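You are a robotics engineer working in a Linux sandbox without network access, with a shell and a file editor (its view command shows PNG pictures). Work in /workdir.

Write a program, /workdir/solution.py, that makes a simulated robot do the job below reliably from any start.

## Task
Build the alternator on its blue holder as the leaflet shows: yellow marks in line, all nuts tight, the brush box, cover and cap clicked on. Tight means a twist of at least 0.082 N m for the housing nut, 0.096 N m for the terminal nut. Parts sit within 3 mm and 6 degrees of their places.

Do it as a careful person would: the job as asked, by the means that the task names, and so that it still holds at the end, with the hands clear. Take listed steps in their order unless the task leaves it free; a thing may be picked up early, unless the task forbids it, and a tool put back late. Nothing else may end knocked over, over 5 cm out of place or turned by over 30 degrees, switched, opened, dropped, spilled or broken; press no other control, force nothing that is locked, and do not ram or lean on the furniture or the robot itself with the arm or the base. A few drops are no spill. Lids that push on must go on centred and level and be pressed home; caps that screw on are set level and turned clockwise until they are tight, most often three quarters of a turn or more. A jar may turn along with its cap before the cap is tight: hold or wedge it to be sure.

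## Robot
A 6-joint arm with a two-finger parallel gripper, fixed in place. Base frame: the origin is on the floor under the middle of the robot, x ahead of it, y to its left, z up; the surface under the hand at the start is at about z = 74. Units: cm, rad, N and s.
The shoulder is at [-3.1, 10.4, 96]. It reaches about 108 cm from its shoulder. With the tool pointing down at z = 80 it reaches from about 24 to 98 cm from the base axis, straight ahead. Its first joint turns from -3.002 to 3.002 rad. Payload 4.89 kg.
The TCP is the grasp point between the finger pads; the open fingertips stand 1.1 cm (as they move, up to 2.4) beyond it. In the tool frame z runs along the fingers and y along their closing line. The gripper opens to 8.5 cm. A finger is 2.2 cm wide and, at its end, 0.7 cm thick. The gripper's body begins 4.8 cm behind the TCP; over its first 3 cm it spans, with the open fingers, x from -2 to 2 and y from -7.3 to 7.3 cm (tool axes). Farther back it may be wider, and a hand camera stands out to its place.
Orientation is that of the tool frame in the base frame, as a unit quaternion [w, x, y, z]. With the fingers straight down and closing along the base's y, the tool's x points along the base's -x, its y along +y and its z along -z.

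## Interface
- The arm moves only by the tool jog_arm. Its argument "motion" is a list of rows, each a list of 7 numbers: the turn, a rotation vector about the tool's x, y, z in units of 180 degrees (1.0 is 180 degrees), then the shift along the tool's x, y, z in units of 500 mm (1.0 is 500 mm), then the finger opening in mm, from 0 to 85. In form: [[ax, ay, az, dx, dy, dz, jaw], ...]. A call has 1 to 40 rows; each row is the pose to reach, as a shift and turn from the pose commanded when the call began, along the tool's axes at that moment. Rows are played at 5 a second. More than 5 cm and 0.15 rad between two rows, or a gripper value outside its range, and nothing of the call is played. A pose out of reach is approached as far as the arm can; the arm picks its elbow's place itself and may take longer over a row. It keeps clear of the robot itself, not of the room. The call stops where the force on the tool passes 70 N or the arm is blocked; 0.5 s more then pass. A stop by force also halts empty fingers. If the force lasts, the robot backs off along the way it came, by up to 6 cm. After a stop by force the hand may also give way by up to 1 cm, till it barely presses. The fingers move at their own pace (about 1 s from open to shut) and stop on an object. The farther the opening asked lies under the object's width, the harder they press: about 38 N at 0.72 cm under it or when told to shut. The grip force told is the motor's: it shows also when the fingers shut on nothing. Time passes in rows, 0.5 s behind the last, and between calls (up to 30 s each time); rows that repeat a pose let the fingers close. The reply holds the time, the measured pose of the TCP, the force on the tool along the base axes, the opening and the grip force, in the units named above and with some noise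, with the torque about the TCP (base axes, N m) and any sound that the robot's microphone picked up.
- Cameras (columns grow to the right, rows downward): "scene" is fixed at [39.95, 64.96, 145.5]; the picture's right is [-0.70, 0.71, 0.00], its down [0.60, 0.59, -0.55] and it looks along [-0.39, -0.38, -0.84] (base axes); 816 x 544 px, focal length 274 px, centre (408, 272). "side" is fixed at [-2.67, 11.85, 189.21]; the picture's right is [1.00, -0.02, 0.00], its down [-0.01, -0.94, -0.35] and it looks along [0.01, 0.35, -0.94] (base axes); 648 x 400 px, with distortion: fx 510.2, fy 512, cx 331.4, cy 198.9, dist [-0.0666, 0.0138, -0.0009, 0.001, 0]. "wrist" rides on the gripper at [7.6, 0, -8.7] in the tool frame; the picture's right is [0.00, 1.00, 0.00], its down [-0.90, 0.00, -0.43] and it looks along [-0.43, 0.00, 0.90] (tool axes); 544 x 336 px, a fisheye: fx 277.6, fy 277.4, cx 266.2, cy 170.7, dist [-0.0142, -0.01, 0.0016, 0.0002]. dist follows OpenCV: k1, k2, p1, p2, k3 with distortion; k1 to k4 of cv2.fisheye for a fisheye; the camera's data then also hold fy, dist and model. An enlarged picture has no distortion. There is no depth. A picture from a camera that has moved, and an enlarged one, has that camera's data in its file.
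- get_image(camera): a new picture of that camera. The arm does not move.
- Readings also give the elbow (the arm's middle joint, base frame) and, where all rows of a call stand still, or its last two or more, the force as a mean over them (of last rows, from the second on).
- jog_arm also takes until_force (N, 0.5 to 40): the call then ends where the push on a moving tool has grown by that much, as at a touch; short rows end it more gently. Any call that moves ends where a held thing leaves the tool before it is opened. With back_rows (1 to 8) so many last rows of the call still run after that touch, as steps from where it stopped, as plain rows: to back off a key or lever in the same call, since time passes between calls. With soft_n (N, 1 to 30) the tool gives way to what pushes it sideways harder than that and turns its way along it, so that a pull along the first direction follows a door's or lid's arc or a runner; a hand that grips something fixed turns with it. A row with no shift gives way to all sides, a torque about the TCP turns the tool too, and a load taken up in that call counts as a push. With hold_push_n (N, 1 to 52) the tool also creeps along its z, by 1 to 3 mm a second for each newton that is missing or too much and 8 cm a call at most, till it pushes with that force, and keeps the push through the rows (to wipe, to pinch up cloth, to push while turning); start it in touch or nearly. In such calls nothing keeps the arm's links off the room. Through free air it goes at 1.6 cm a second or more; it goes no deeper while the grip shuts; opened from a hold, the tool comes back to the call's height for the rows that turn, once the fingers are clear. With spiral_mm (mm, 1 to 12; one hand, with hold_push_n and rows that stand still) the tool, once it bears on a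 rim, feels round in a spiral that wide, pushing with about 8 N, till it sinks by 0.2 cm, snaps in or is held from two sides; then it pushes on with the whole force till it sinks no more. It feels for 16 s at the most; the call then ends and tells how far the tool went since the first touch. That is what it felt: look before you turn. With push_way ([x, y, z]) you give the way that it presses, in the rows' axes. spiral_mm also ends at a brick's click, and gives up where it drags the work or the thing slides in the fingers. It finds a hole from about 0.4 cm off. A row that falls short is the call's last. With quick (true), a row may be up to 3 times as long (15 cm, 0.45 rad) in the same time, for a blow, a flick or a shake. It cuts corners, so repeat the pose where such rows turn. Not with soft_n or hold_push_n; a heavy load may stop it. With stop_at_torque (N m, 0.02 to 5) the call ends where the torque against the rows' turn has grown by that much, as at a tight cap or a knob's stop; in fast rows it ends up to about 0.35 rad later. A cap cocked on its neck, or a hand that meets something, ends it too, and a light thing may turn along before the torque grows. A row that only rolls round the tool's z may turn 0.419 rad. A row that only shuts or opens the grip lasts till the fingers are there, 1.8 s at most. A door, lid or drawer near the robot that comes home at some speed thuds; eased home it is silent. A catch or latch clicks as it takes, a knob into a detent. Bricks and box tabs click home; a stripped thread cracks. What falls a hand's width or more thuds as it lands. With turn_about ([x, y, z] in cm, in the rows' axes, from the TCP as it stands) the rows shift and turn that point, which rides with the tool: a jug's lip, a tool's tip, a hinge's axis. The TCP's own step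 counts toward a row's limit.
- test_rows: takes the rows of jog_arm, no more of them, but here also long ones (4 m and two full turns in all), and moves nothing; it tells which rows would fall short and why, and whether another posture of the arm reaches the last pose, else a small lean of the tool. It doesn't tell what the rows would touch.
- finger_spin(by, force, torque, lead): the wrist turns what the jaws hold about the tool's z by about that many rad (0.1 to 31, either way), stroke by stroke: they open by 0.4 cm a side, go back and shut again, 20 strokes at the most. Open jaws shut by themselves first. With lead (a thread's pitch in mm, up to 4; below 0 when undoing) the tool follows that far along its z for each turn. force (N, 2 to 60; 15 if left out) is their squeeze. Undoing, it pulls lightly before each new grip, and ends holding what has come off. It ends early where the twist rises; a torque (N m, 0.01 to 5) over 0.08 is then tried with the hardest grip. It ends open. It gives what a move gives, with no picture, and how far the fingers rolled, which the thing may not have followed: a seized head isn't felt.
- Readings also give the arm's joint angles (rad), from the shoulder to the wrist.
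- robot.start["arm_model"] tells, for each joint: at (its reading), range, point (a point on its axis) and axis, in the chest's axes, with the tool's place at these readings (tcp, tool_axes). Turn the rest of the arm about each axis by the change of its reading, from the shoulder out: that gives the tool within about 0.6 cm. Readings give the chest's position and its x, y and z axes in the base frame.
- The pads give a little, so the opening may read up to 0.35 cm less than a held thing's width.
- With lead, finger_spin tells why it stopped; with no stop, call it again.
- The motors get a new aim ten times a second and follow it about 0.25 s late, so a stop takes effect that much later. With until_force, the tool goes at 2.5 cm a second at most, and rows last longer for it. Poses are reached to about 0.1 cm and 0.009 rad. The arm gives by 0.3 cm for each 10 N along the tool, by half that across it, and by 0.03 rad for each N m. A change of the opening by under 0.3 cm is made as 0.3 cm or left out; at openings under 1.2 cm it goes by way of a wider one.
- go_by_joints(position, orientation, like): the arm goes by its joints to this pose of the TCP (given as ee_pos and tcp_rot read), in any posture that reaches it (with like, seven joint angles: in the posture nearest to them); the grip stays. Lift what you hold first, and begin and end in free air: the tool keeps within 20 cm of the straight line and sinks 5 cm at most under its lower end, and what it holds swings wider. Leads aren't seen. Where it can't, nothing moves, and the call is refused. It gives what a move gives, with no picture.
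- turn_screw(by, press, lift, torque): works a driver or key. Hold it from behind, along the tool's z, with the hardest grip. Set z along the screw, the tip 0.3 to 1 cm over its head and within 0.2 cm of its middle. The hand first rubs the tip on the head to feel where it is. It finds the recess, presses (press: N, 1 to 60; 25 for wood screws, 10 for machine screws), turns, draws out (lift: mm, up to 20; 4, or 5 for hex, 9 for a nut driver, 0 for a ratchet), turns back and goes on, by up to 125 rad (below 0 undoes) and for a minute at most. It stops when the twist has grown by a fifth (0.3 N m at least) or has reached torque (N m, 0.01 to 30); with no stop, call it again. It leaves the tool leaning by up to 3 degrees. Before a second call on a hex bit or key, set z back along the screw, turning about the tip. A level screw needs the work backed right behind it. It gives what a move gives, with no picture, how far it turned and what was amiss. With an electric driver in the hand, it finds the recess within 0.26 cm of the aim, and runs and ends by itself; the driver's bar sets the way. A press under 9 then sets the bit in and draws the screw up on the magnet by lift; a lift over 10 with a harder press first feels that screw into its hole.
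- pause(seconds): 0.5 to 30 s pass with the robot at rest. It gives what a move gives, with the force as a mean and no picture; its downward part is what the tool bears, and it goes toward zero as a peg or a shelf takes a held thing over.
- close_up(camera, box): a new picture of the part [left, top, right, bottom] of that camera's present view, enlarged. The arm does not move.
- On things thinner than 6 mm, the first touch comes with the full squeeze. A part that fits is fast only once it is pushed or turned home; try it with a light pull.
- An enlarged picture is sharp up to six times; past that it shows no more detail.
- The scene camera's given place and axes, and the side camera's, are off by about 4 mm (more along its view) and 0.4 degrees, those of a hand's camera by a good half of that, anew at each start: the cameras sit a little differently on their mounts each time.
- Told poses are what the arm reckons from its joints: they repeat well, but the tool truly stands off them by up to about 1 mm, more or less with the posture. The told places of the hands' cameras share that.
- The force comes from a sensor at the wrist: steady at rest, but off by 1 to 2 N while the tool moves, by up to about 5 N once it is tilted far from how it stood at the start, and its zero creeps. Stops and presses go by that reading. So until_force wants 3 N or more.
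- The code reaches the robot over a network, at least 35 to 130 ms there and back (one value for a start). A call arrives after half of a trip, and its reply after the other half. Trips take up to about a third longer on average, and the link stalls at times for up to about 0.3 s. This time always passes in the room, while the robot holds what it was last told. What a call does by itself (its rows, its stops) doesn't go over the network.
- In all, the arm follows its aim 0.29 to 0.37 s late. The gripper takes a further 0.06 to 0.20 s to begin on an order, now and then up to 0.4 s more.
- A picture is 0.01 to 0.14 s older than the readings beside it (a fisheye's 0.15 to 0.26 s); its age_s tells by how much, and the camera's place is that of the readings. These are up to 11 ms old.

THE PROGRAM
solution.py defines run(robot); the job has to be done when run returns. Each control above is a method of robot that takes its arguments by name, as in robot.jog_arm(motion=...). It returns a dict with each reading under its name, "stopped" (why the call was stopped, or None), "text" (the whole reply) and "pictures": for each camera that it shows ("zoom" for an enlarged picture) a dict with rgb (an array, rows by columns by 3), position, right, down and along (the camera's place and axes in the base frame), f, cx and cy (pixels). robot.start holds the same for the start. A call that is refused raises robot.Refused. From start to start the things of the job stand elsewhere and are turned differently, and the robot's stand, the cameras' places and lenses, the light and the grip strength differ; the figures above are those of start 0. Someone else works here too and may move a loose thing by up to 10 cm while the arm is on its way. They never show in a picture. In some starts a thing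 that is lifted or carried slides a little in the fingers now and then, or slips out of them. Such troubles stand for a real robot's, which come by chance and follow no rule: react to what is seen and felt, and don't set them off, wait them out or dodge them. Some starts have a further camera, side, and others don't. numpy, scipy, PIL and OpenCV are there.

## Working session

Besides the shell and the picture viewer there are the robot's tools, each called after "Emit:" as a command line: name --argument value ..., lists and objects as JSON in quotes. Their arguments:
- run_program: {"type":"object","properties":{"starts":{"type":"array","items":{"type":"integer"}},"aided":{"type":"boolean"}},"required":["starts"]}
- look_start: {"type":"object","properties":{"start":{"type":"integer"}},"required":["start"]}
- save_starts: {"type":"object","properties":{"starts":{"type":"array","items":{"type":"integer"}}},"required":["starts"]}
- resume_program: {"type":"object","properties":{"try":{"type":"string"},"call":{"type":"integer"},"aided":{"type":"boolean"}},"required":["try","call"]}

Start 0 reads:
time: 0.0
ee_pos: [30.04, 38.85, 110.44]
tcp_rot: [0.0, 0.0, 1.0, 0.0]
ft_force: [0.0, 0.0, 0.0]
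wrist_torque: [0.0, 0.0, 0.0]
grip_width: 8.53
finger_force: 0.2
joint angles: [0.719, -0.127, 0.0, 1.787, 1.662, 1.571, 0.719]
elbow: [1.47, -3.02, 138.2]
chest position: [0.01, -0.01, 96.0]
chest axes: [[1.0, -0.0004, 0.0], [0.0004, 1.0, 0.0], [0.0, 0.0, 1.0]]
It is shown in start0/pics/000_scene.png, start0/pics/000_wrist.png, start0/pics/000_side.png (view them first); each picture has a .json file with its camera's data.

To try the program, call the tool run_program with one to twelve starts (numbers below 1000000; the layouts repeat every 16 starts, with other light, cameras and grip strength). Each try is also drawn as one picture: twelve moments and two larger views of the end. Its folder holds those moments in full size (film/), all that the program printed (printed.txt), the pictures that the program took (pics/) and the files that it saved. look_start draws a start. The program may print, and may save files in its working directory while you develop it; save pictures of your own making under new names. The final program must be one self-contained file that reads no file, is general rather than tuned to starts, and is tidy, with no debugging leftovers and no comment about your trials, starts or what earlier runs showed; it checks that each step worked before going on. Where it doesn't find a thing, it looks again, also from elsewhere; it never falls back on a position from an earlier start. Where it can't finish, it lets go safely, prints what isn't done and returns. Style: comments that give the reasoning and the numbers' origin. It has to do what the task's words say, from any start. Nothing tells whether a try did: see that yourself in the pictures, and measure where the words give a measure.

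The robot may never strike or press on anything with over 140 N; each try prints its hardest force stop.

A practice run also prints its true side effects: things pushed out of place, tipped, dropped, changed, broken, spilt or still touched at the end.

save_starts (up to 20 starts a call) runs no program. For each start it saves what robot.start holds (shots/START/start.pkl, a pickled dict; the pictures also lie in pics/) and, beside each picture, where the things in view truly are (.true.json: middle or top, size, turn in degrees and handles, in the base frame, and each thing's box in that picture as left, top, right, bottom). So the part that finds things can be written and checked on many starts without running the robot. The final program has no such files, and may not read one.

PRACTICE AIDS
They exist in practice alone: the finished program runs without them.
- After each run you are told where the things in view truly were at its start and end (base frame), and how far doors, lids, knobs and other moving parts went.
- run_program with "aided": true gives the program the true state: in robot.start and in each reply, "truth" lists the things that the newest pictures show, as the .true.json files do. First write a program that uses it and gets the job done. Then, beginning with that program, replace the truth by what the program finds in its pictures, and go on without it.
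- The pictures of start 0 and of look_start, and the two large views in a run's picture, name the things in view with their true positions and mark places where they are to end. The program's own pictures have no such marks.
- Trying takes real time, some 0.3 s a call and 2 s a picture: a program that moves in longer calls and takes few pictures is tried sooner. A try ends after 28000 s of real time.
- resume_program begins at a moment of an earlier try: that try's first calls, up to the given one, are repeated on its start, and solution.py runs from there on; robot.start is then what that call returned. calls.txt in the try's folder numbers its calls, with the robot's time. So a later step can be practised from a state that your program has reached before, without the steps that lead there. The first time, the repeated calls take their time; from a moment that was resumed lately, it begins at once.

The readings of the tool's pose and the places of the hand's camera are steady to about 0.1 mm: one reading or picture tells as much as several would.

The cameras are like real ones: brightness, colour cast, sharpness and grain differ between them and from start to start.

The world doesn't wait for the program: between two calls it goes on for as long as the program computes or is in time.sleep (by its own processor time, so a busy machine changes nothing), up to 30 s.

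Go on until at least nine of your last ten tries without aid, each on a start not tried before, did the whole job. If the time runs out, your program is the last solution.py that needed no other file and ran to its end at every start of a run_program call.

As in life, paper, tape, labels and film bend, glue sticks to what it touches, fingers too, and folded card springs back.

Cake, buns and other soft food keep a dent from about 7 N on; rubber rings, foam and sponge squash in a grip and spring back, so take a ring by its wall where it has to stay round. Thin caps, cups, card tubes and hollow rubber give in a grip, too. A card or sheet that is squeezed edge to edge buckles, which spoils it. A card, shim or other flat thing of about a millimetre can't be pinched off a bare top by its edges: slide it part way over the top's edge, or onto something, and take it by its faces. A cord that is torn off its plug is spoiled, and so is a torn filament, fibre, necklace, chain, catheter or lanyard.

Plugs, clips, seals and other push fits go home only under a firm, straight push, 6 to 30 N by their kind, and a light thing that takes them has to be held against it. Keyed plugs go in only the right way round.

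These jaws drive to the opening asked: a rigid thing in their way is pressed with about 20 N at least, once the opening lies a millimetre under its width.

```bash
cd /workdir; ls -laR . | head -50; cat start0/pics/*.json; nproc; free -g; python3 -c "import numpy, scipy, cv2, PIL; print(numpy.__version__, scipy.__version__, cv2.__version__, PIL.__version__)"
```

```text
.:
total 16
drwxr-xr-x  4 agent agent 4096 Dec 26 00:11 .
drwxr-xr-x 22 root  root  4096 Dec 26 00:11 ..
drwxr-xr-x  2 agent agent 4096 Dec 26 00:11 pics
drwxr-xr-x  3 agent agent 4096 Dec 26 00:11 start0

./pics:
total 8
drwxr-xr-x 2 agent agent 4096 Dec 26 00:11 .
drwxr-xr-x 4 agent agent 4096 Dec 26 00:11 ..

./start0:
total 12
drwxr-xr-x 3 agent agent 4096 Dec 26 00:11 .
drwxr-xr-x 4 agent agent 4096 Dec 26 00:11 ..
drwxr-xr-x 2 agent agent 4096 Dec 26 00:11 pics

./start0/pics:
total 1284
drwxr-xr-x 2 agent agent   4096 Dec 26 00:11 .
drwxr-xr-x 3 agent agent   4096 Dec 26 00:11 ..
-rw-r--r-- 1 agent agent    195 Jan  1  1970 000_scene.json
-rw-r--r-- 1 agent agent 664130 Jan  1  1970 000_scene.png
-rw-r--r-- 1 agent agent    274 Jan  1  1970 000_side.json
-rw-r--r-- 1 agent agent 369864 Jan  1  1970 000_side.png
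-rw-r--r-- 1 agent agent    267 Jan  1  1970 000_wrist.json
-rw-r--r-- 1 agent agent 253528 Jan  1  1970 000_wrist.png
{"position": [39.95, 64.96, 145.5], "right": [-0.7021, 0.7121, 0.0], "down": [0.5965, 0.5882, -0.5462], "along": [-0.3889, -0.3835, -0.8377], "f": 273.5, "cx": 408.0, "cy": 272.0, "age_s": 0.046}{"position": [-2.67, 11.85, 189.21], "right": [0.9999, -0.0152, 0.0], "down": [-0.0142, -0.9353, -0.3535], "along": [0.0054, 0.3534, -0.9355], "f": 510.2, "cx": 331.4, "cy": 198.9, "fy": 512.0, "dist": [-0.0666, 0.0138, -0.0009, 0.001, 0], "model": "radial", "age_s": 0.032}{"position": [22.5, 38.86, 119.07], "right": [0.0019, 1.0, 0.0021], "down": [0.9031, -0.0026, 0.4294], "along": [0.4294, 0.0011, -0.9031], "f": 277.6, "cx": 266.2, "cy": 170.7, "fy": 277.4, "dist": [-0.0142, -0.01, 0.0016, 0.0002], "model": "fisheye", "age_s": 0.156}2
               total        used        free      shared  buff/cache   available
Mem:               3           0           3           0           0           3
Swap:              0           0           0
2.3.5 1.16.1 4.12.0 12.3.0
```

View /workdir/start0/pics/000_scene.png

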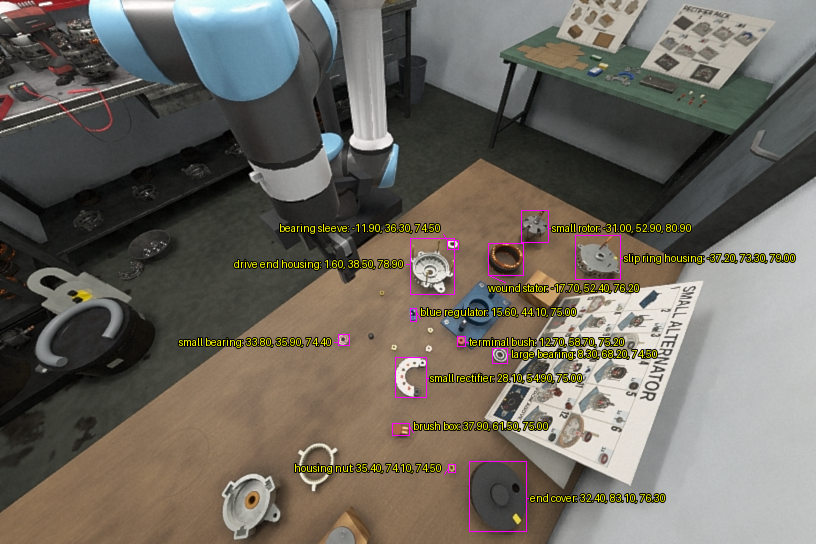

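View /workdir/start0/pics/000_wrist.png

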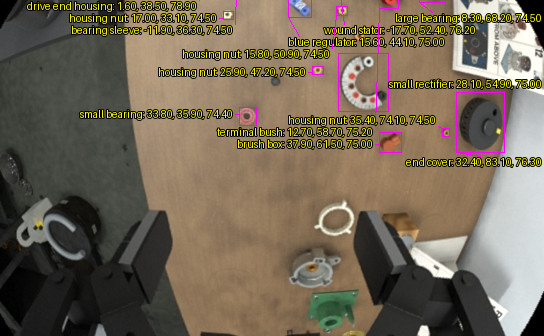

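View /workdir/start0/pics/000_side.png

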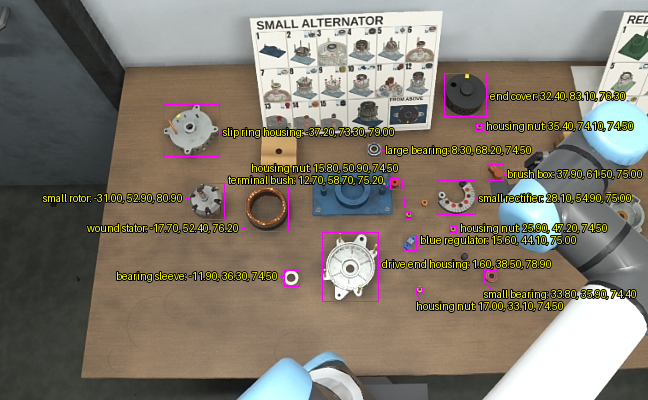

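Emit:
save_starts --starts '[0,1,2,3,4,5,6,7,8,9,10,11,12,13,14,15]'

```text
shots/0: start.pkl, pics/000_scene.true.json, pics/000_wrist.true.json, pics/000_side.true.json
shots/1: start.pkl, pics/000_scene.true.json, pics/000_wrist.true.json, pics/000_side.true.json
shots/2: start.pkl, pics/000_scene.true.json, pics/000_wrist.true.json, pics/000_side.true.json
shots/3: start.pkl, pics/000_scene.true.json, pics/000_wrist.true.json, pics/000_side.true.json
shots/4: start.pkl, pics/000_scene.true.json, pics/000_wrist.true.json, pics/000_side.true.json
shots/5: start.pkl, pics/000_scene.true.json, pics/000_wrist.true.json, pics/000_side.true.json
shots/6: start.pkl, pics/000_scene.true.json, pics/000_wrist.true.json, pics/000_side.true.json
shots/7: start.pkl, pics/000_scene.true.json, pics/000_wrist.true.json, pics/000_side.true.json
shots/8: start.pkl, pics/000_scene.true.json, pics/000_wrist.true.json, pics/000_side.true.json
shots/9: start.pkl, pics/000_scene.true.json, pics/000_wrist.true.json, pics/000_side.true.json
shots/10: start.pkl, pics/000_scene.true.json, pics/000_wrist.true.json, pics/000_side.true.json
shots/11: start.pkl, pics/000_scene.true.json, pics/000_wrist.true.json, pics/000_side.true.json
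shots/12: start.pkl, pics/000_scene.true.json, pics/000_wrist.true.json, pics/000_side.true.json
shots/13: start.pkl, pics/000_scene.true.json, pics/000_wrist.true.json, pics/000_side.true.json
shots/14: start.pkl, pics/000_scene.true.json, pics/000_wrist.true.json, pics/000_side.true.json
shots/15: start.pkl, pics/000_scene.true.json, pics/000_wrist.true.json, pics/000_side.true.json
```

Emit:
look_start --start 1

```text
time: 0.0
ee_pos: [55.83, 12.71, 109.63]
tcp_rot: [0.0, 0.0, 1.0, 0.0]
ft_force: [0.0, 0.0, 0.0]
wrist_torque: [0.0, 0.0, 0.0]
grip_width: 8.51
finger_force: 0.1
joint angles: [-0.014, 0.017, 0.0, 1.672, 1.691, 1.571, -0.014]
elbow: [6.7, 0.69, 138.48]
chest position: [-0.01, -0.01, 96.0]
chest axes: [[1.0, 0.0, 0.0], [0.0, 1.0, 0.0], [0.0, 0.0, 1.0]]
pictures: runs/002_start1/pics/000_scene.png, runs/002_start1/pics/000_wrist.png, runs/002_start1/pics/000_side.png
```

```bash
cd /workdir; ls shots/0 shots/0/pics; python3 -c "
import json
for c in ['side','scene','wrist']:
    d=json.load(open(f'shots/0/pics/000_{c}.true.json'))
    print(c, type(d))
    for t in (d if isinstance(d,list) else d.items()): print('  ',t)
"; python3 -c "
import pickle
s=pickle.load(open('shots/0/start.pkl','rb'))
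for k,v in s.items():
    if k!='pictures': print(k,':',v)
for c,p in s['pictures'].items():
    print(c,{k:(v if k!='rgb' else v.shape) for k,v in p.items()})
"
```

```text
shots/0:
pics
start.pkl

shots/0/pics:
000_scene.json
000_scene.png
000_scene.true.json
000_side.json
000_side.png
000_side.true.json
000_wrist.json
000_wrist.png
000_wrist.true.json
side <class 'dict'>
   ('time_s', 0.0)
   ('things', [{'name': 'drive end housing', 'centre': [1.6, 38.5, 78.9], 'size': [16.1, 10.8, 9.9], 'yaw': 67.0, 'tilt': 0, 'foot_top_z': [74.0, 83.9], 'box': [322, 232, 378, 301]}, {'name': 'large bearing', 'centre': [8.3, 68.2, 74.5], 'size': [3.5, 3.5, 1.1], 'yaw': 77.0, 'tilt': 0, 'foot_top_z': [74.0, 75.1], 'box': [367, 143, 381, 157]}, {'name': 'wound stator', 'centre': [-17.7, 52.4, 76.2], 'size': [10.0, 10.0, 4.5], 'yaw': 0.0, 'tilt': 0, 'foot_top_z': [74.0, 78.5], 'box': [245, 187, 288, 231]}, {'name': 'small rotor', 'centre': [-31.0, 52.9, 80.9], 'size': [7.5, 7.5, 13.8], 'yaw': -44.0, 'tilt': 0, 'foot_top_z': [74.0, 87.8], 'box': [189, 183, 224, 219]}, {'name': 'small bearing', 'centre': [33.8, 35.9, 74.4], 'size': [2.8, 2.8, 0.8], 'yaw': 52.0, 'tilt': 0, 'foot_top_z': [74.0, 74.8], 'box': [484, 270, 497, 283]}, {'name': 'bearing sleeve', 'centre': [-11.9, 36.3, 74.5], 'size': [3.3, 3.3, 0.9], 'yaw': 49.0, 'tilt': 0, 'foot_top_z': [74.0, 74.9], 'box': [284, 270, 299, 286]}, {'name': 'slip ring housing', 'centre': [-37.2, 73.3, 79.0], 'size': [11.2, 10.8, 10.0], 'yaw': -137.0, 'tilt': 0, 'foot_top_z': [74.0, 84.0], 'box': [163, 104, 219, 156]}, {'name': 'small rectifier', 'centre': [28.1, 54.9, 75.0], 'size': [9.3, 6.9, 2.0], 'yaw': -149.0, 'tilt': 0, 'foot_top_z': [74.0, 76.0], 'box': [437, 180, 475, 214]}, {'name': 'blue regulator', 'centre': [15.6, 44.1, 75.0], 'size':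 [3.3, 1.4, 2.0], 'yaw': 48.0, 'tilt': 0, 'foot_top_z': [74.0, 75.9], 'box': [403, 235, 416, 250]}, {'name': 'terminal bush', 'centre': [12.7, 58.7, 75.2], 'size': [2.1, 2.1, 2.4], 'yaw': -32.0, 'tilt': 0, 'foot_top_z': [74.0, 76.3], 'box': [390, 178, 399, 189]}, {'name': 'housing nut', 'centre': [17.0, 33.1, 74.5], 'size': [1.2, 1.4, 1.1], 'yaw': 56.0, 'tilt': 0, 'foot_top_z': [74.0, 75.1], 'box': [416, 287, 422, 293]}, {'name': 'housing nut', 'centre': [15.8, 50.9, 74.5], 'size': [1.2, 1.4, 1.1], 'yaw': 43.0, 'tilt': 0, 'foot_top_z': [74.0, 75.1], 'box': [405, 212, 411, 218]}, {'name': 'housing nut', 'centre': [35.4, 74.1, 74.5], 'size': [1.2, 1.4, 1.1], 'yaw': -45.0, 'tilt': 0, 'foot_top_z': [74.0, 75.1], 'box': [476, 124, 482, 130]}, {'name': 'housing nut', 'centre': [25.9, 47.2, 74.5], 'size': [1.2, 1.4, 1.1], 'yaw': -178.0, 'tilt': 0, 'foot_top_z': [74.0, 75.1], 'box': [449, 226, 456, 232]}, {'name': 'brush box', 'centre': [37.9, 61.5, 75.0], 'size': [2.3, 3.7, 2.0], 'yaw': -144.0, 'tilt': 0, 'foot_top_z': [74.0, 75.9], 'box': [487, 164, 503, 180]}, {'name': 'end cover', 'centre': [32.4, 83.1, 76.3], 'size': [10.4, 10.4, 4.7], 'yaw': 171.0, 'tilt': 0, 'foot_top_z': [74.0, 78.7], 'box': [444, 73, 486, 116]}])
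scene <class 'dict'>
   ('time_s', 0.0)
   ('things', [{'name': 'drive end housing', 'centre': [1.6, 38.5, 78.9], 'size': [16.1, 10.8, 9.9], 'yaw': 67.0, 'tilt': 0, 'foot_top_z': [74.0, 83.9], 'box': [410, 238, 454, 294]}, {'name': 'large bearing', 'centre': [8.3, 68.2, 74.5], 'size': [3.5, 3.5, 1.1], 'yaw': 77.0, 'tilt': 0, 'foot_top_z': [74.0, 75.1], 'box': [492, 348, 507, 363]}, {'name': 'wound stator', 'centre': [-17.7, 52.4, 76.2], 'size': [10.0, 10.0, 4.5], 'yaw': 0.0, 'tilt': 0, 'foot_top_z': [74.0, 78.5], 'box': [488, 243, 523, 275]}, {'name': 'small rotor', 'centre': [-31.0, 52.9, 80.9], 'size': [7.5, 7.5, 13.8], 'yaw': -44.0, 'tilt': 0, 'foot_top_z': [74.0, 87.8], 'box': [521, 210, 548, 242]}, {'name': 'small bearing', 'centre': [33.8, 35.9, 74.4], 'size': [2.8, 2.8, 0.8], 'yaw': 52.0, 'tilt': 0, 'foot_top_z': [74.0, 74.8], 'box': [338, 334, 349, 345]}, {'name': 'bearing sleeve', 'centre': [-11.9, 36.3, 74.5], 'size': [3.3, 3.3, 0.9], 'yaw': 49.0, 'tilt': 0, 'foot_top_z': [74.0, 74.9], 'box': [447, 240, 458, 249]}, {'name': 'slip ring housing', 'centre': [-37.2, 73.3, 79.0], 'size': [11.2, 10.8, 10.0], 'yaw': -137.0, 'tilt': 0, 'foot_top_z': [74.0, 84.0], 'box': [575, 235, 620, 279]}, {'name': 'small rectifier', 'centre': [28.1, 54.9, 75.0], 'size': [9.3, 6.9, 2.0], 'yaw': -149.0, 'tilt': 0, 'foot_top_z': [74.0, 76.0], 'box': [395, 357, 426, 397]}, {'name': 'blue regulator', 'centre': [15.6, 44.1, 75.0], 'size': [3.3, 1.4, 2.0], 'yaw': 48.0, 'tilt': 0, 'foot_top_z': [74.0, 75.9], 'box': [410, 308, 416, 321]}, {'name': 'terminal bush', 'centre': [12.7, 58.7, 75.2], 'size': [2.1, 2.1, 2.4], 'yaw': -32.0, 'tilt': 0, 'foot_top_z': [74.0, 76.3], 'box': [457, 336, 465, 346]}, {'name': 'housing nut', 'centre': [17.0, 33.1, 74.5], 'size': [1.2, 1.4, 1.1], 'yaw': 56.0,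 'tilt': 0, 'foot_top_z': [74.0, 75.1]}, {'name': 'housing nut', 'centre': [15.8, 50.9, 74.5], 'size': [1.2, 1.4, 1.1], 'yaw': 43.0, 'tilt': 0, 'foot_top_z': [74.0, 75.1]}, {'name': 'housing nut', 'centre': [35.4, 74.1, 74.5], 'size': [1.2, 1.4, 1.1], 'yaw': -45.0, 'tilt': 0, 'foot_top_z': [74.0, 75.1], 'box': [448, 464, 455, 472]}, {'name': 'housing nut', 'centre': [25.9, 47.2, 74.5], 'size': [1.2, 1.4, 1.1], 'yaw': -178.0, 'tilt': 0, 'foot_top_z': [74.0, 75.1]}, {'name': 'brush box', 'centre': [37.9, 61.5, 75.0], 'size': [2.3, 3.7, 2.0], 'yaw': -144.0, 'tilt': 0, 'foot_top_z': [74.0, 75.9], 'box': [392, 423, 409, 435]}, {'name': 'end cover', 'centre': [32.4, 83.1, 76.3], 'size': [10.4, 10.4, 4.7], 'yaw': 171.0, 'tilt': 0, 'foot_top_z': [74.0, 78.7], 'box': [469, 461, 526, 531]}])
wrist <class 'dict'>
   ('time_s', 0.0)
   ('things', [{'name': 'drive end housing', 'centre': [1.6, 38.5, 78.9], 'size': [16.1, 10.8, 9.9], 'yaw': 67.0, 'tilt': 0, 'foot_top_z': [74.0, 83.9], 'box': [203, -124, 318, -38]}, {'name': 'large bearing', 'centre': [8.3, 68.2, 74.5], 'size': [3.5, 3.5, 1.1], 'yaw': 77.0, 'tilt': 0, 'foot_top_z': [74.0, 75.1], 'box': [419, -25, 445, 2]}, {'name': 'wound stator', 'centre': [-17.7, 52.4, 76.2], 'size': [10.0, 10.0, 4.5], 'yaw': 0.0, 'tilt': 0, 'foot_top_z': [74.0, 78.5], 'box': [324, -130, 364, -118]}, {'name': 'small rotor', 'centre': [-31.0, 52.9, 80.9], 'size': [7.5, 7.5, 13.8], 'yaw': -44.0, 'tilt': 0, 'foot_top_z': [74.0, 87.8]}, {'name': 'small bearing', 'centre': [33.8, 35.9, 74.4], 'size': [2.8, 2.8, 0.8], 'yaw': 52.0, 'tilt': 0, 'foot_top_z': [74.0, 74.8], 'box': [239, 107, 256, 125]}, {'name': 'bearing sleeve', 'centre': [-11.9, 36.3, 74.5], 'size': [3.3, 3.3, 0.9], 'yaw': 49.0, 'tilt': 0, 'foot_top_z': [74.0, 74.9], 'box': [239, -133, 260, -119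]}, {'name': 'slip ring housing', 'centre': [-37.2, 73.3, 79.0], 'size': [11.2, 10.8, 10.0], 'yaw': -137.0, 'tilt': 0, 'foot_top_z': [74.0, 84.0]}, {'name': 'small rectifier', 'centre': [28.1, 54.9, 75.0], 'size': [9.3, 6.9, 2.0], 'yaw': -149.0, 'tilt': 0, 'foot_top_z': [74.0, 76.0], 'box': [338, 53, 388, 111]}, {'name': 'blue regulator', 'centre': [15.6, 44.1, 75.0], 'size': [3.3, 1.4, 2.0], 'yaw': 48.0, 'tilt': 0, 'foot_top_z': [74.0, 75.9], 'box': [288, -4, 311, 17]}, {'name': 'terminal bush', 'centre': [12.7, 58.7, 75.2], 'size': [2.1, 2.1, 2.4], 'yaw': -32.0, 'tilt': 0, 'foot_top_z': [74.0, 76.3], 'box': [379, -9, 398, 8]}, {'name': 'housing nut', 'centre': [17.0, 33.1, 74.5], 'size': [1.2, 1.4, 1.1], 'yaw': 56.0, 'tilt': 0, 'foot_top_z': [74.0, 75.1], 'box': [223, 11, 233, 19]}, {'name': 'housing nut', 'centre': [15.8, 50.9, 74.5], 'size': [1.2, 1.4, 1.1], 'yaw': 43.0, 'tilt': 0, 'foot_top_z': [74.0, 75.1], 'box': [336, 6, 347, 15]}, {'name': 'housing nut', 'centre': [35.4, 74.1, 74.5], 'size': [1.2, 1.4, 1.1], 'yaw': -45.0, 'tilt': 0, 'foot_top_z': [74.0, 75.1], 'box': [442, 128, 449, 136]}, {'name': 'housing nut', 'centre': [25.9, 47.2, 74.5], 'size': [1.2, 1.4, 1.1], 'yaw': -178.0, 'tilt': 0, 'foot_top_z': [74.0, 75.1], 'box': [312, 66, 323, 74]}, {'name': 'brush box', 'centre': [37.9, 61.5, 75.0], 'size': [2.3, 3.7, 2.0], 'yaw': -144.0, 'tilt': 0, 'foot_top_z': [74.0, 75.9], 'box': [379, 132, 401, 152]}, {'name': 'end cover', 'centre': [32.4, 83.1, 76.3], 'size': [10.4, 10.4, 4.7], 'yaw': 171.0, 'tilt': 0, 'foot_top_z': [74.0, 78.7], 'box': [456, 92, 504, 152]}])
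stopped : None
text : time: 0.0
ee_pos: [30.04, 38.85, 110.44]
tcp_rot: [0.0, 0.0, 1.0, 0.0]
ft_force: [0.0, 0.0, 0.0]
wrist_torque: [0.0, 0.0, 0.0]
grip_width: 8.53
finger_force: 0.2
joint angles: [0.719, -0.127, 0.0, 1.787, 1.662, 1.571, 0.719]
elbow: [1.47, -3.02, 138.2]
chest position: [0.01, -0.01, 96.0]
chest axes: [[1.0, -0.0004, 0.0], [0.0004, 1.0, 0.0], [0.0, 0.0, 1.0]]
time : 0.0
ee_pos : [30.04, 38.85, 110.44]
tcp_rot : [0.0, 0.0, 1.0, 0.0]
ft_force : [0.0, 0.0, 0.0]
wrist_torque : [0.0, 0.0, 0.0]
grip_width : 8.53
finger_force : 0.2
joint angles : [0.719, -0.127, 0.0, 1.787, 1.662, 1.571, 0.719]
elbow : [1.47, -3.02, 138.2]
chest position : [0.01, -0.01, 96.0]
chest axes : [[1.0, -0.0004, 0.0], [0.0004, 1.0, 0.0], [0.0, 0.0, 1.0]]
arm_model : {'at': [0.7196, -0.12671, 0.0, 1.78739, 1.6612, 1.5708, 0.71942], 'range': [[-2.96706, 2.96706], [-1.65806, 1.95477], [0.0, 0.0], [0.03491, 2.86234], [-1.15192, 4.76475], [-2.96706, 2.96706], [-3.05433, 3.05433]], 'point': [[6.0, 0.0, 0.0], [-3.09, 10.38, 0.0], [-3.09, 10.38, 0.0], [1.5, -3.01, 42.16], [30.86, 22.72, 38.64], [22.49, 32.27, 38.64], [30.02, 38.86, 28.65]], 'axis': [[0.0, 0.0, 1.0], [-0.659, 0.7521, 0.0], [0.0, 0.0, 0.0], [-0.659, 0.7521, 0.0], [0.659, -0.7521, 0.0], [-0.7521, -0.659, -0.0006], [0.0005, 0.0004, -1.0]], 'slides': [False, False, False, False, False, False, False], 'tcp': [30.02, 38.87, 14.44], 'tool_axes': [[-1.0, -0.0001, -0.0005], [-0.0001, 1.0, 0.0004], [0.0005, 0.0004, -1.0]]}
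scene {'position': array([ 39.95,  64.96, 145.5 ]), 'right': array([-0.7021,  0.7121,  0.    ]), 'down': array([ 0.5965,  0.5882, -0.5462]), 'along': array([-0.3889, -0.3835, -0.8377]), 'f': 273.5, 'cx': 408.0, 'cy': 272.0, 'age_s': 0.046, 'rgb': (544, 816, 3)}
wrist {'position': array([ 22.5 ,  38.86, 119.07]), 'right': array([0.0019, 1.    , 0.0021]), 'down': array([ 0.9031, -0.0026,  0.4294]), 'along': array([ 0.4294,  0.0011, -0.9031]), 'f': 277.6, 'cx': 266.2, 'cy': 170.7, 'fy': 277.4, 'dist': array([-0.0142, -0.01  ,  0.0016,  0.0002]), 'model': 'fisheye', 'age_s': 0.156, 'rgb': (336, 544, 3)}
side {'position': array([ -2.67,  11.85, 189.21]), 'right': array([ 0.9999, -0.0152,  0.    ]), 'down': array([-0.0142, -0.9353, -0.3535]), 'along': array([ 0.0054,  0.3534, -0.9355]), 'f': 510.2, 'cx': 331.4, 'cy': 198.9, 'fy': 512.0, 'dist': array([-0.0666,  0.0138, -0.0009,  0.001 ,  0.    ]), 'model': 'radial', 'age_s': 0.032, 'rgb': (400, 648, 3)}
```

View /workdir/runs/002_start1/pics/000_scene.png

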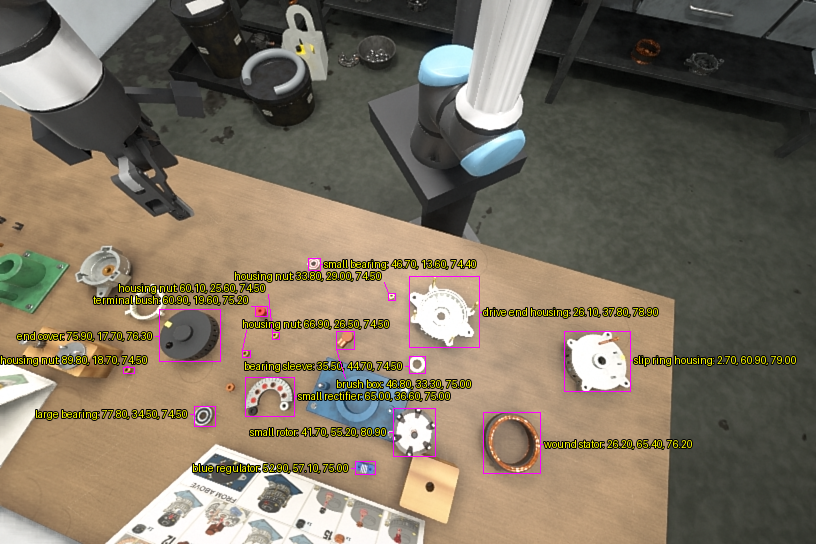

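View /workdir/runs/002_start1/pics/000_side.png

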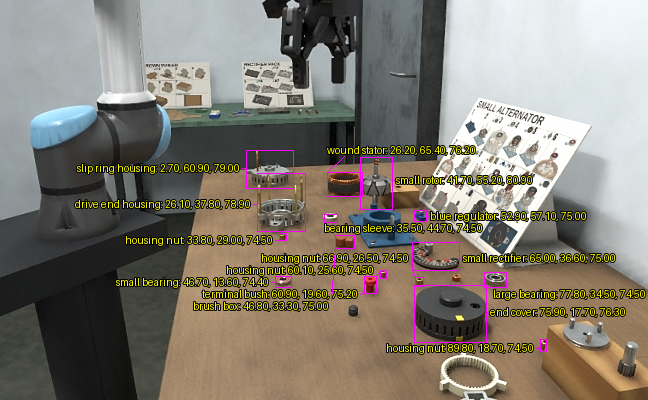

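```bash
cd /workdir; cat > solution.py <<'EOF'
import numpy as np
def run(robot):
    print([m for m in dir(robot) if not m.startswith('_')])
    for box in ([245,5,445,135],[250,25,350,90],[345,25,445,90],[250,70,350,135],[345,70,445,135]):
        r = robot.close_up(camera='side', box=box)
        p = r['pictures']
        for k,v in p.items():
            print(k, {a:(b if a!='rgb' else b.shape) for a,b in v.items()})
    print(r['text'])
    print(r.keys())
    for box in ([150,90,330,240],[300,150,480,310],[400,60,540,200]):
        r = robot.close_up(camera='side', box=box)
    print(robot.start.get('truth'))
EOF
```

```text
(no output)
```

Emit:
run_program --starts '[0]' --aided true

```text
start 0: the program ran to its end; ended at 1 s after 8 calls; force stops 0; side effects: none; picture: runs/003_start0/film.png
truly, at the start (base frame, cm): drive end housing middle [1.6, 38.5, 78.9], turned 67.0 degrees; large bearing middle [8.3, 68.2, 74.5], turned 77.0 degrees; wound stator middle [-17.7, 52.4, 76.2], turned 0.0 degrees; small rotor middle [-31.0, 52.9, 80.9], turned -44.0 degrees; small bearing middle [33.8, 35.9, 74.4], turned 52.0 degrees; bearing sleeve middle [-11.9, 36.3, 74.5], turned 49.0 degrees; slip ring housing middle [-37.2, 73.3, 79.0], turned -137.0 degrees; small rectifier middle [28.1, 54.9, 75.0], turned -149.0 degrees; blue regulator middle [15.6, 44.1, 75.0], turned 48.0 degrees; terminal bush middle [12.7, 58.7, 75.2], turned -32.0 degrees; housing nut middle [17.0, 33.1, 74.5], turned 56.0 degrees; housing nut middle [15.8, 50.9, 74.5], turned 43.0 degrees; housing nut middle [35.4, 74.1, 74.5], turned -45.0 degrees; housing nut middle [25.9, 47.2, 74.5], turned -178.0 degrees; brush box middle [37.9, 61.5, 75.0], turned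 -144.0 degrees; end cover middle [32.4, 83.1, 76.3], turned 171.0 degrees
truly, at the end (base frame, cm): drive end housing middle [1.6, 38.5, 78.9], turned 67.0 degrees; large bearing middle [8.3, 68.2, 74.5], turned 77.0 degrees; wound stator middle [-17.7, 52.4, 76.2], turned 0.0 degrees; small rotor middle [-31.0, 52.9, 80.9], turned -44.0 degrees; small bearing middle [33.8, 35.9, 74.4], turned 52.0 degrees; bearing sleeve middle [-11.9, 36.3, 74.5], turned 49.0 degrees; slip ring housing middle [-37.2, 73.3, 79.0], turned -137.0 degrees; small rectifier middle [28.1, 54.9, 75.0], turned -149.0 degrees; blue regulator middle [15.6, 44.1, 75.0], turned 48.0 degrees; terminal bush middle [12.7, 58.7, 75.2], turned -32.0 degrees; housing nut middle [17.0, 33.1, 74.5], turned 56.0 degrees; housing nut middle [15.8, 50.9, 74.5], turned 43.0 degrees; housing nut middle [35.4, 74.1, 74.5], turned -45.0 degrees; housing nut middle [25.9, 47.2, 74.5], turned -178.0 degrees; brush box middle [37.9, 61.5, 75.0], turned -144.0 degrees; end cover middle [32.4, 83.1, 76.3], turned 171.0 degrees
9999, -0.0152,  0.    ]), 'down': array([-0.0142, -0.9353, -0.3535]), 'along': array([ 0.0054,  0.3534, -0.9355]), 'f': 3097.1, 'cx': -64.2, 'cy': 784.5, 'age_s': 0.017, 'rgb': (398, 648, 3)}
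6.07 times; it has an f, cx and cy of its own
dict_keys(['stopped', 'text', '6.07 times; it has an f, cx and cy of its own', 'truth', 'pictures'])
[{'name': 'drive end housing', 'centre': [1.6, 38.5, 78.9], 'size': [16.1, 10.8, 9.9], 'yaw': 67.0, 'tilt': 0, 'foot_top_z': [74.0, 83.9]}, {'name': 'large bearing', 'centre': [8.3, 68.2, 74.5], 'size': [3.5, 3.5, 1.1], 'yaw': 77.0, 'tilt': 0, 'foot_top_z': [74.0, 75.1]}, {'name': 'wound stator', 'centre': [-17.7, 52.4, 76.2], 'size': [10.0, 10.0, 4.5], 'yaw': 0.0, 'tilt': 0, 'foot_top_z': [74.0, 78.5]}, {'name': 'small rotor', 'centre': [-31.0, 52.9, 80.9], 'size': [7.5, 7.5, 13.8], 'yaw': -44.0, 'tilt': 0, 'foot_top_z': [74.0, 87.8]}, {'name': 'small bearing', 'centre': [33.8, 35.9, 74.4], 'size': [2.8, 2.8, 0.8], 'yaw': 52.0, 'tilt': 0, 'foot_top_z': [74.0, 74.8]}, {'name': 'bearing sleeve', 'centre': [-11.9, 36.3, 74.5], 'size': [3.3, 3.3, 0.9], 'yaw': 49.0, 'tilt': 0, 'foot_top_z': [74.0, 74.9]}, {'name': 'slip ring housing', 'centre': [-37.2, 73.3, 79.0], 'size': [11.2, 10.8, 10.0], 'yaw': -137.0, 'tilt': 0, 'foot_top_z': [74.0, 84.0]}, {'name': 'small rectifier', 'centre': [28.1, 54.9, 75.0], 'size': [9.3, 6.9, 2.0], 'yaw': -149.0, 'tilt': 0, 'foot_top_z': [74.0, 76.0]}, {'name': 'blue regulator', 'centre': [15.6, 44.1, 75.0], 'size': [3.3, 1.4, 2.0], 'yaw': 48.0, 'tilt': 0, 'foot_top_z': [74.0, 75.9]}, {'name': 'terminal bush', 'centre': [12.7, 58.7, 75.2], 'size': [2.1, 2.1, 2.4], 'yaw': -32.0, 'tilt': 0, 'foot_top_z': [74.0, 76.3]}, {'name': 'housing nut', 'centre': [17.0, 33.1, 74.5], 'size': [1.2, 1.4, 1.1], 'yaw': 56.0, 'tilt': 0, 'foot_top_z': [74.0, 75.1]}, {'name': 'housing nut', 'centre': [15.8, 50.9, 74.5], 'size': [1.2, 1.4, 1.1], 'yaw': 43.0, 'tilt': 0, 'foot_top_z': [74.0, 75.1]}, {'name': 'housing nut', 'centre':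 [35.4, 74.1, 74.5], 'size': [1.2, 1.4, 1.1], 'yaw': -45.0, 'tilt': 0, 'foot_top_z': [74.0, 75.1]}, {'name': 'housing nut', 'centre': [25.9, 47.2, 74.5], 'size': [1.2, 1.4, 1.1], 'yaw': -178.0, 'tilt': 0, 'foot_top_z': [74.0, 75.1]}, {'name': 'brush box', 'centre': [37.9, 61.5, 75.0], 'size': [2.3, 3.7, 2.0], 'yaw': -144.0, 'tilt': 0, 'foot_top_z': [74.0, 75.9]}, {'name': 'end cover', 'centre': [32.4, 83.1, 76.3], 'size': [10.4, 10.4, 4.7], 'yaw': 171.0, 'tilt': 0, 'foot_top_z': [74.0, 78.7]}]
```

```bash
cd /workdir; ls -R runs/003_start0; cat runs/003_start0/printed.txt | cut -c1-400 | head -20; cat runs/003_start0/calls.txt
```

```text
runs/003_start0:
calls.txt
film
film.png
pics
printed.txt
solution.py

runs/003_start0/film:
00_0s.png
01_0s.png
02_0s.png
03_0s.png
04_0s.png
05_0s.png
06_1s.png
07_1s.png
08_1s.png
09_1s.png
10_1s.png
11_1s.png

runs/003_start0/pics:
000_scene.json
000_scene.png
000_side.json
000_side.png
000_wrist.json
000_wrist.png
001_zoom.json
001_zoom.png
002_zoom.json
002_zoom.png
003_zoom.json
003_zoom.png
004_zoom.json
004_zoom.png
005_zoom.json
005_zoom.png
006_zoom.json
006_zoom.png
007_zoom.json
007_zoom.png
008_zoom.json
008_zoom.png
['Refused', 'start']
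zoom {'position': array([ -2.67,  11.85, 189.21]), 'right': array([ 0.9999, -0.0152,  0.    ]), 'down': array([-0.0142, -0.9353, -0.3535]), 'along': array([ 0.0054,  0.3534, -0.9355]), 'f': 1541.4, 'cx': 282.7, 'cy': 590.2, 'age_s': 0.046, 'rgb': (398, 648, 3)}
zoom {'position': array([ -2.67,  11.85, 189.21]), 'right': array([ 0.9999, -0.0152,  0.    ]), 'down': array([-0.0142, -0.9353, -0.3535]), 'along': array([ 0.0054,  0.3534, -0.9355]), 'f': 3072.8, 'cx': 515.3, 'cy': 1052.7, 'age_s': 0.036, 'rgb': (398, 648, 3)}
zoom {'position': array([ -2.67,  11.85, 189.21]), 'right': array([ 0.9999, -0.0152,  0.    ]), 'down': array([-0.0142, -0.9353, -0.3535]), 'along': array([ 0.0054,  0.3534, -0.9355]), 'f': 3068.9, 'cx': -61.7, 'cy': 1051.9, 'age_s': 0.036, 'rgb': (398, 648, 3)}
zoom {'position': array([ -2.67,  11.85, 189.21]), 'right': array([ 0.9999, -0.0152,  0.    ]), 'down': array([-0.0142, -0.9353, -0.3535]), 'along': array([ 0.0054,  0.3534, -0.9355]), 'f': 3101.1, 'cx': 516.2, 'cy': 785.0, 'age_s': 0.017, 'rgb': (398, 648, 3)}
zoom {'position': array([ -2.67,  11.85, 189.21]), 'right': array([ 0.9999, -0.0152,  0.    ]), 'down': array([-0.0142, -0.9353, -0.3535]), 'along': array([ 0.0054,  0.3534, -0.9355]), 'f': 3097.1, 'cx': -64.2, 'cy': 784.5, 'age_s': 0.017, 'rgb': (398, 648, 3)}
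6.07 times; it has an f, cx and cy of its own
dict_keys(['stopped', 'text', '6.07 times; it has an f, cx and cy of its own', 'truth', 'pictures'])
[{'name': 'drive end housing', 'centre': [1.6, 38.5, 78.9], 'size': [16.1, 10.8, 9.9], 'yaw': 67.0, 'tilt': 0, 'foot_top_z': [74.0, 83.9]}, {'name': 'large bearing', 'centre': [8.3, 68.2, 74.5], 'size': [3.5, 3.5, 1.1], 'yaw': 77.0, 'tilt': 0, 'foot_top_z': [74.0, 75.1]}, {'name': 'wound stator', 'centre': [-17.7, 52.4, 76.2], 'size': [10.0, 10.0, 4.5], 'yaw': 0.0, 'tilt': 0, 'foot_top_z': [74.0, 
1 0.1 s close_up
2 0.2 s close_up
3 0.3 s close_up
4 0.3 s close_up
5 0.5 s close_up
6 0.5 s close_up
7 0.6 s close_up
8 0.7 s close_up
```

View /workdir/runs/003_start0/pics/001_zoom.png

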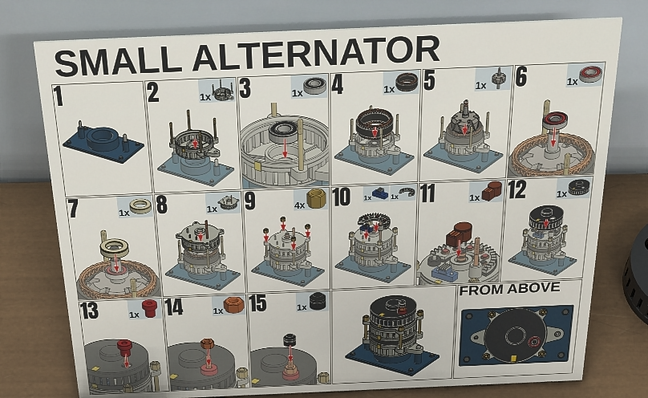

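View /workdir/runs/003_start0/pics/002_zoom.png

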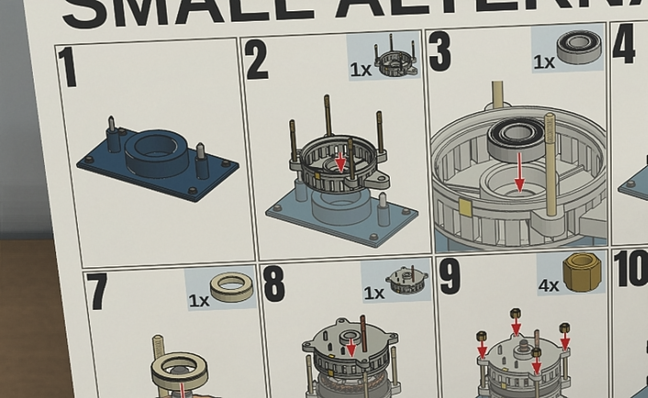

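View /workdir/runs/003_start0/pics/007_zoom.png

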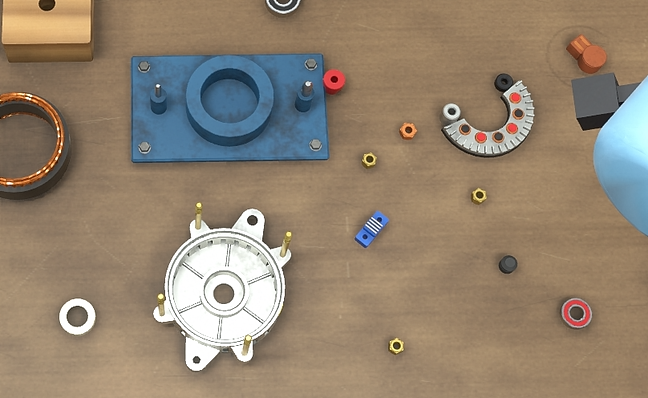

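View /workdir/runs/003_start0/film.png

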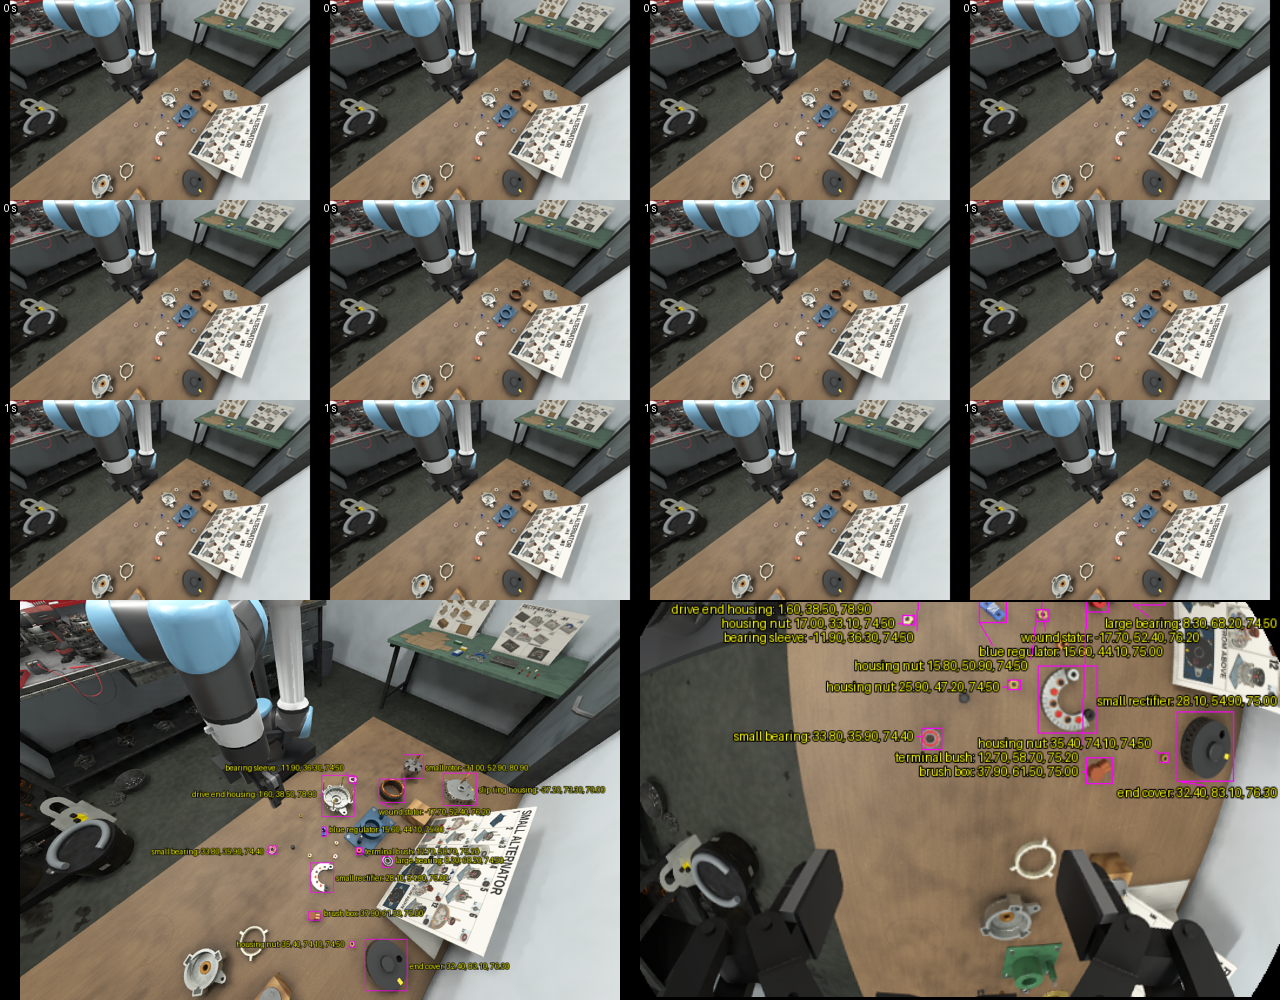

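```bash
cd /workdir; mkdir -p tmp; cat > /workdir/tmp/ov.py <<'EOF'
import pickle, json, numpy as np, cv2
from PIL import Image
for grp in range(4):
    rows=[]
    for s in range(grp*4,grp*4+4):
        st=pickle.load(open(f'shots/{s}/start.pkl','rb'))
        ims=[]
        for c in ['scene','side']:
            p=st['pictures'].get(c)
            im=p['rgb'] if p else np.zeros((400,648,3),np.uint8)
            h=460
            ims.append(cv2.resize(im,(int(im.shape[1]*h/im.shape[0]),h),interpolation=cv2.INTER_AREA))
        row=np.hstack(ims).copy()
        cv2.putText(row,str(s),(10,30),0,1,(255,255,0),2)
        rows.append(row)
        print(s, st['ee_pos'], st['tcp_rot'], st['joint angles'], st['chest position'], {c:(p['rgb'].shape[:2],list(np.round(p['position'],0)),p['f'],p.get('model')) for c,p in st['pictures'].items()})
    W=max(r.shape[1] for r in rows)
    rows=[np.pad(r,((0,0),(0,W-r.shape[1]),(0,0))) for r in rows]
    Image.fromarray(np.vstack(rows)).save(f'tmp/ov{grp}.png')
EOF
python3 tmp/ov.py | sed 's/np.float64//g'
```

```text
0 [30.04, 38.85, 110.44] [0.0, 0.0, 1.0, 0.0] [0.719, -0.127, 0.0, 1.787, 1.662, 1.571, 0.719] [0.01, -0.01, 96.0] {'scene': ((544, 816), [(40.0), (65.0), (146.0)], 273.5, None), 'wrist': ((336, 544), [(22.0), (39.0), (119.0)], 277.6, 'fisheye'), 'side': ((400, 648), [(-3.0), (12.0), (189.0)], 510.2, 'radial')}
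1 [55.83, 12.71, 109.63] [0.0, 0.0, 1.0, 0.0] [-0.014, 0.017, 0.0, 1.672, 1.691, 1.571, -0.014] [-0.01, -0.01, 96.0] {'scene': ((544, 816), [(40.0), (50.0), (145.0)], 325.2, None), 'wrist': ((336, 544), [(48.0), (13.0), (118.0)], 277.6, 'fisheye'), 'side': ((400, 648), [(98.0), (-47.0), (115.0)], 500.5, 'radial')}
2 [29.17, -44.09, 109.13] [0.0, -0.001, 1.0, 0.0] [-1.36, -0.021, 0.0, 1.724, 1.703, 1.571, -1.361] [0.0, -0.01, 95.99] {'scene': ((544, 816), [(22.0), (50.0), (130.0)], 353.0, None), 'wrist': ((336, 544), [(22.0), (-44.0), (118.0)], 277.6, 'fisheye'), 'side': ((400, 648), [(7.0), (-102.0), (108.0)], 497.7, 'radial')}
3 [55.2, -27.97, 103.89] [0.001, 0.0, 1.0, 0.0] [-0.756, 0.166, 0.0, 1.658, 1.824, 1.571, -0.756] [-0.02, 0.0, 95.99] {'scene': ((544, 816), [(22.0), (-50.0), (130.0)], 378.1, None), 'wrist': ((336, 544), [(48.0), (-28.0), (113.0)], 277.6, 'fisheye'), 'side': ((400, 648), [(-3.0), (-90.0), (119.0)], 510.2, 'radial')}
4 [15.18, 58.55, 102.57] [0.0, 0.0, 1.0, 0.0] [1.187, 0.237, 0.0, 1.606, 1.843, 1.571, 1.187] [-0.0, 0.01, 96.0] {'scene': ((544, 816), [(40.0), (-50.0), (146.0)], 317.4, None), 'wrist': ((336, 544), [(8.0), (59.0), (111.0)], 277.6, 'fisheye'), 'side': ((400, 648), [(44.0), (-31.0), (164.0)], 510.2, 'radial')}
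5 [40.27, 38.08, 104.49] [-0.001, 0.0, 1.0, -0.001] [0.574, 0.037, 0.0, 1.785, 1.82, 1.571, 0.574] [0.01, -0.01, 96.01] {'scene': ((544, 816), [(5.0), (-65.0), (146.0)], 416.5, None), 'wrist': ((336, 544), [(33.0), (38.0), (113.0)], 277.6, 'fisheye'), 'side': ((400, 648), [(57.0), (-45.0), (118.0)], 498.3, 'radial')}
6 [55.83, -5.0, 108.43] [0.0, 0.0, 1.0, 0.0] [-0.37, -0.012, 0.0, 1.733, 1.723, 1.571, -0.37] [0.0, -0.01, 96.0] {'scene': ((544, 816), [(5.0), (50.0), (145.0)], 280.3, None), 'wrist': ((336, 544), [(48.0), (-5.0), (117.0)], 277.6, 'fisheye'), 'side': ((400, 648), [(30.0), (25.0), (194.0)], 444.6, 'radial')}
7 [55.87, 4.32, 103.97] [-0.001, 0.0, 1.0, 0.0] [-0.185, 0.01, 0.0, 1.826, 1.836, 1.571, -0.183] [0.01, 0.02, 96.0] {'scene': ((544, 816), [(5.0), (50.0), (146.0)], 398.3, None), 'wrist': ((336, 544), [(48.0), (4.0), (113.0)], 277.6, 'fisheye'), 'side': ((400, 648), [(91.0), (-39.0), (143.0)], 443.8, 'radial')}
8 [40.59, -43.32, 104.86] [0.0, -0.001, 1.0, -0.001] [-1.141, 0.133, 0.0, 1.672, 1.806, 1.571, -1.141] [-0.02, -0.01, 96.0] {'scene': ((544, 816), [(22.0), (65.0), (146.0)], 337.2, None), 'wrist': ((336, 544), [(33.0), (-43.0), (114.0)], 277.6, 'fisheye'), 'side': ((400, 648), [(19.0), (-2.0), (193.0)], 510.2, 'radial')}
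9 [55.07, -10.29, 108.03] [0.0, 0.0, 1.0, 0.0] [-0.478, -0.009, 0.0, 1.74, 1.73, 1.571, -0.478] [-0.01, 0.01, 96.03] {'scene': ((544, 816), [(40.0), (65.0), (146.0)], 317.5, None), 'wrist': ((336, 544), [(48.0), (-10.0), (117.0)], 277.6, 'fisheye'), 'side': ((400, 648), [(-25.0), (-65.0), (126.0)], 510.2, 'radial')}
10 [1.03, 48.83, 103.6] [0.0, 0.0, 1.0, 0.0] [1.396, -0.01, 0.0, 1.859, 1.847, 1.571, 1.396] [0.0, -0.01, 96.0] {'scene': ((544, 816), [(5.0), (65.0), (129.0)], 318.3, None), 'wrist': ((336, 544), [(-7.0), (49.0), (112.0)], 277.6, 'fisheye'), 'side': ((400, 648), [(40.0), (3.0), (188.0)], 409.8, 'radial')}
11 [55.8, 27.18, 100.2] [0.0, 0.0, 1.0, 0.0] [0.262, 0.195, 0.0, 1.721, 1.916, 1.571, 0.262] [-0.0, 0.01, 96.01] {'scene': ((544, 816), [(5.0), (65.0), (130.0)], 378.1, None), 'wrist': ((336, 544), [(48.0), (27.0), (109.0)], 277.6, 'fisheye'), 'side': ((400, 648), [(21.0), (-27.0), (189.0)], 429.7, 'radial')}
12 [51.49, 36.65, 107.05] [0.0, 0.0, 1.0, 0.0] [0.447, 0.194, 0.0, 1.543, 1.737, 1.571, 0.447] [-0.0, 0.0, 96.0] {'scene': ((544, 816), [(5.0), (50.0), (130.0)], 363.7, None), 'wrist': ((336, 544), [(44.0), (37.0), (116.0)], 277.6, 'fisheye'), 'side': ((400, 648), [(56.0), (-52.0), (150.0)], 510.2, 'radial')}
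13 [54.2, 14.23, 102.85] [0.0, 0.001, 1.0, 0.001] [0.016, 0.023, 0.0, 1.845, 1.866, 1.569, 0.017] [-0.0, 0.01, 96.02] {'scene': ((544, 816), [(40.0), (50.0), (145.0)], 273.5, None), 'wrist': ((336, 544), [(47.0), (14.0), (111.0)], 277.6, 'fisheye'), 'side': ((400, 648), [(37.0), (-54.0), (130.0)], 510.2, 'radial')}
14 [48.76, -15.45, 110.61] [-0.001, 0.0, 1.0, 0.0] [-0.646, -0.131, 0.0, 1.787, 1.655, 1.573, -0.646] [0.01, 0.01, 95.98] {'scene': ((544, 816), [(40.0), (65.0), (145.0)], 283.5, None), 'wrist': ((336, 544), [(41.0), (-15.0), (119.0)], 277.6, 'fisheye'), 'side': ((400, 648), [(82.0), (-47.0), (158.0)], 482.8, 'radial')}
15 [22.12, 38.59, 100.65] [0.0, 0.0, 1.0, 0.0] [0.848, -0.175, 0.0, 2.082, 1.909, 1.571, 0.848] [-0.0, 0.0, 96.01] {'scene': ((544, 816), [(22.0), (65.0), (145.0)], 338.2, None), 'wrist': ((336, 544), [(15.0), (39.0), (109.0)], 277.6, 'fisheye'), 'side': ((400, 648), [(31.0), (15.0), (185.0)], 441.9, 'radial')}
```

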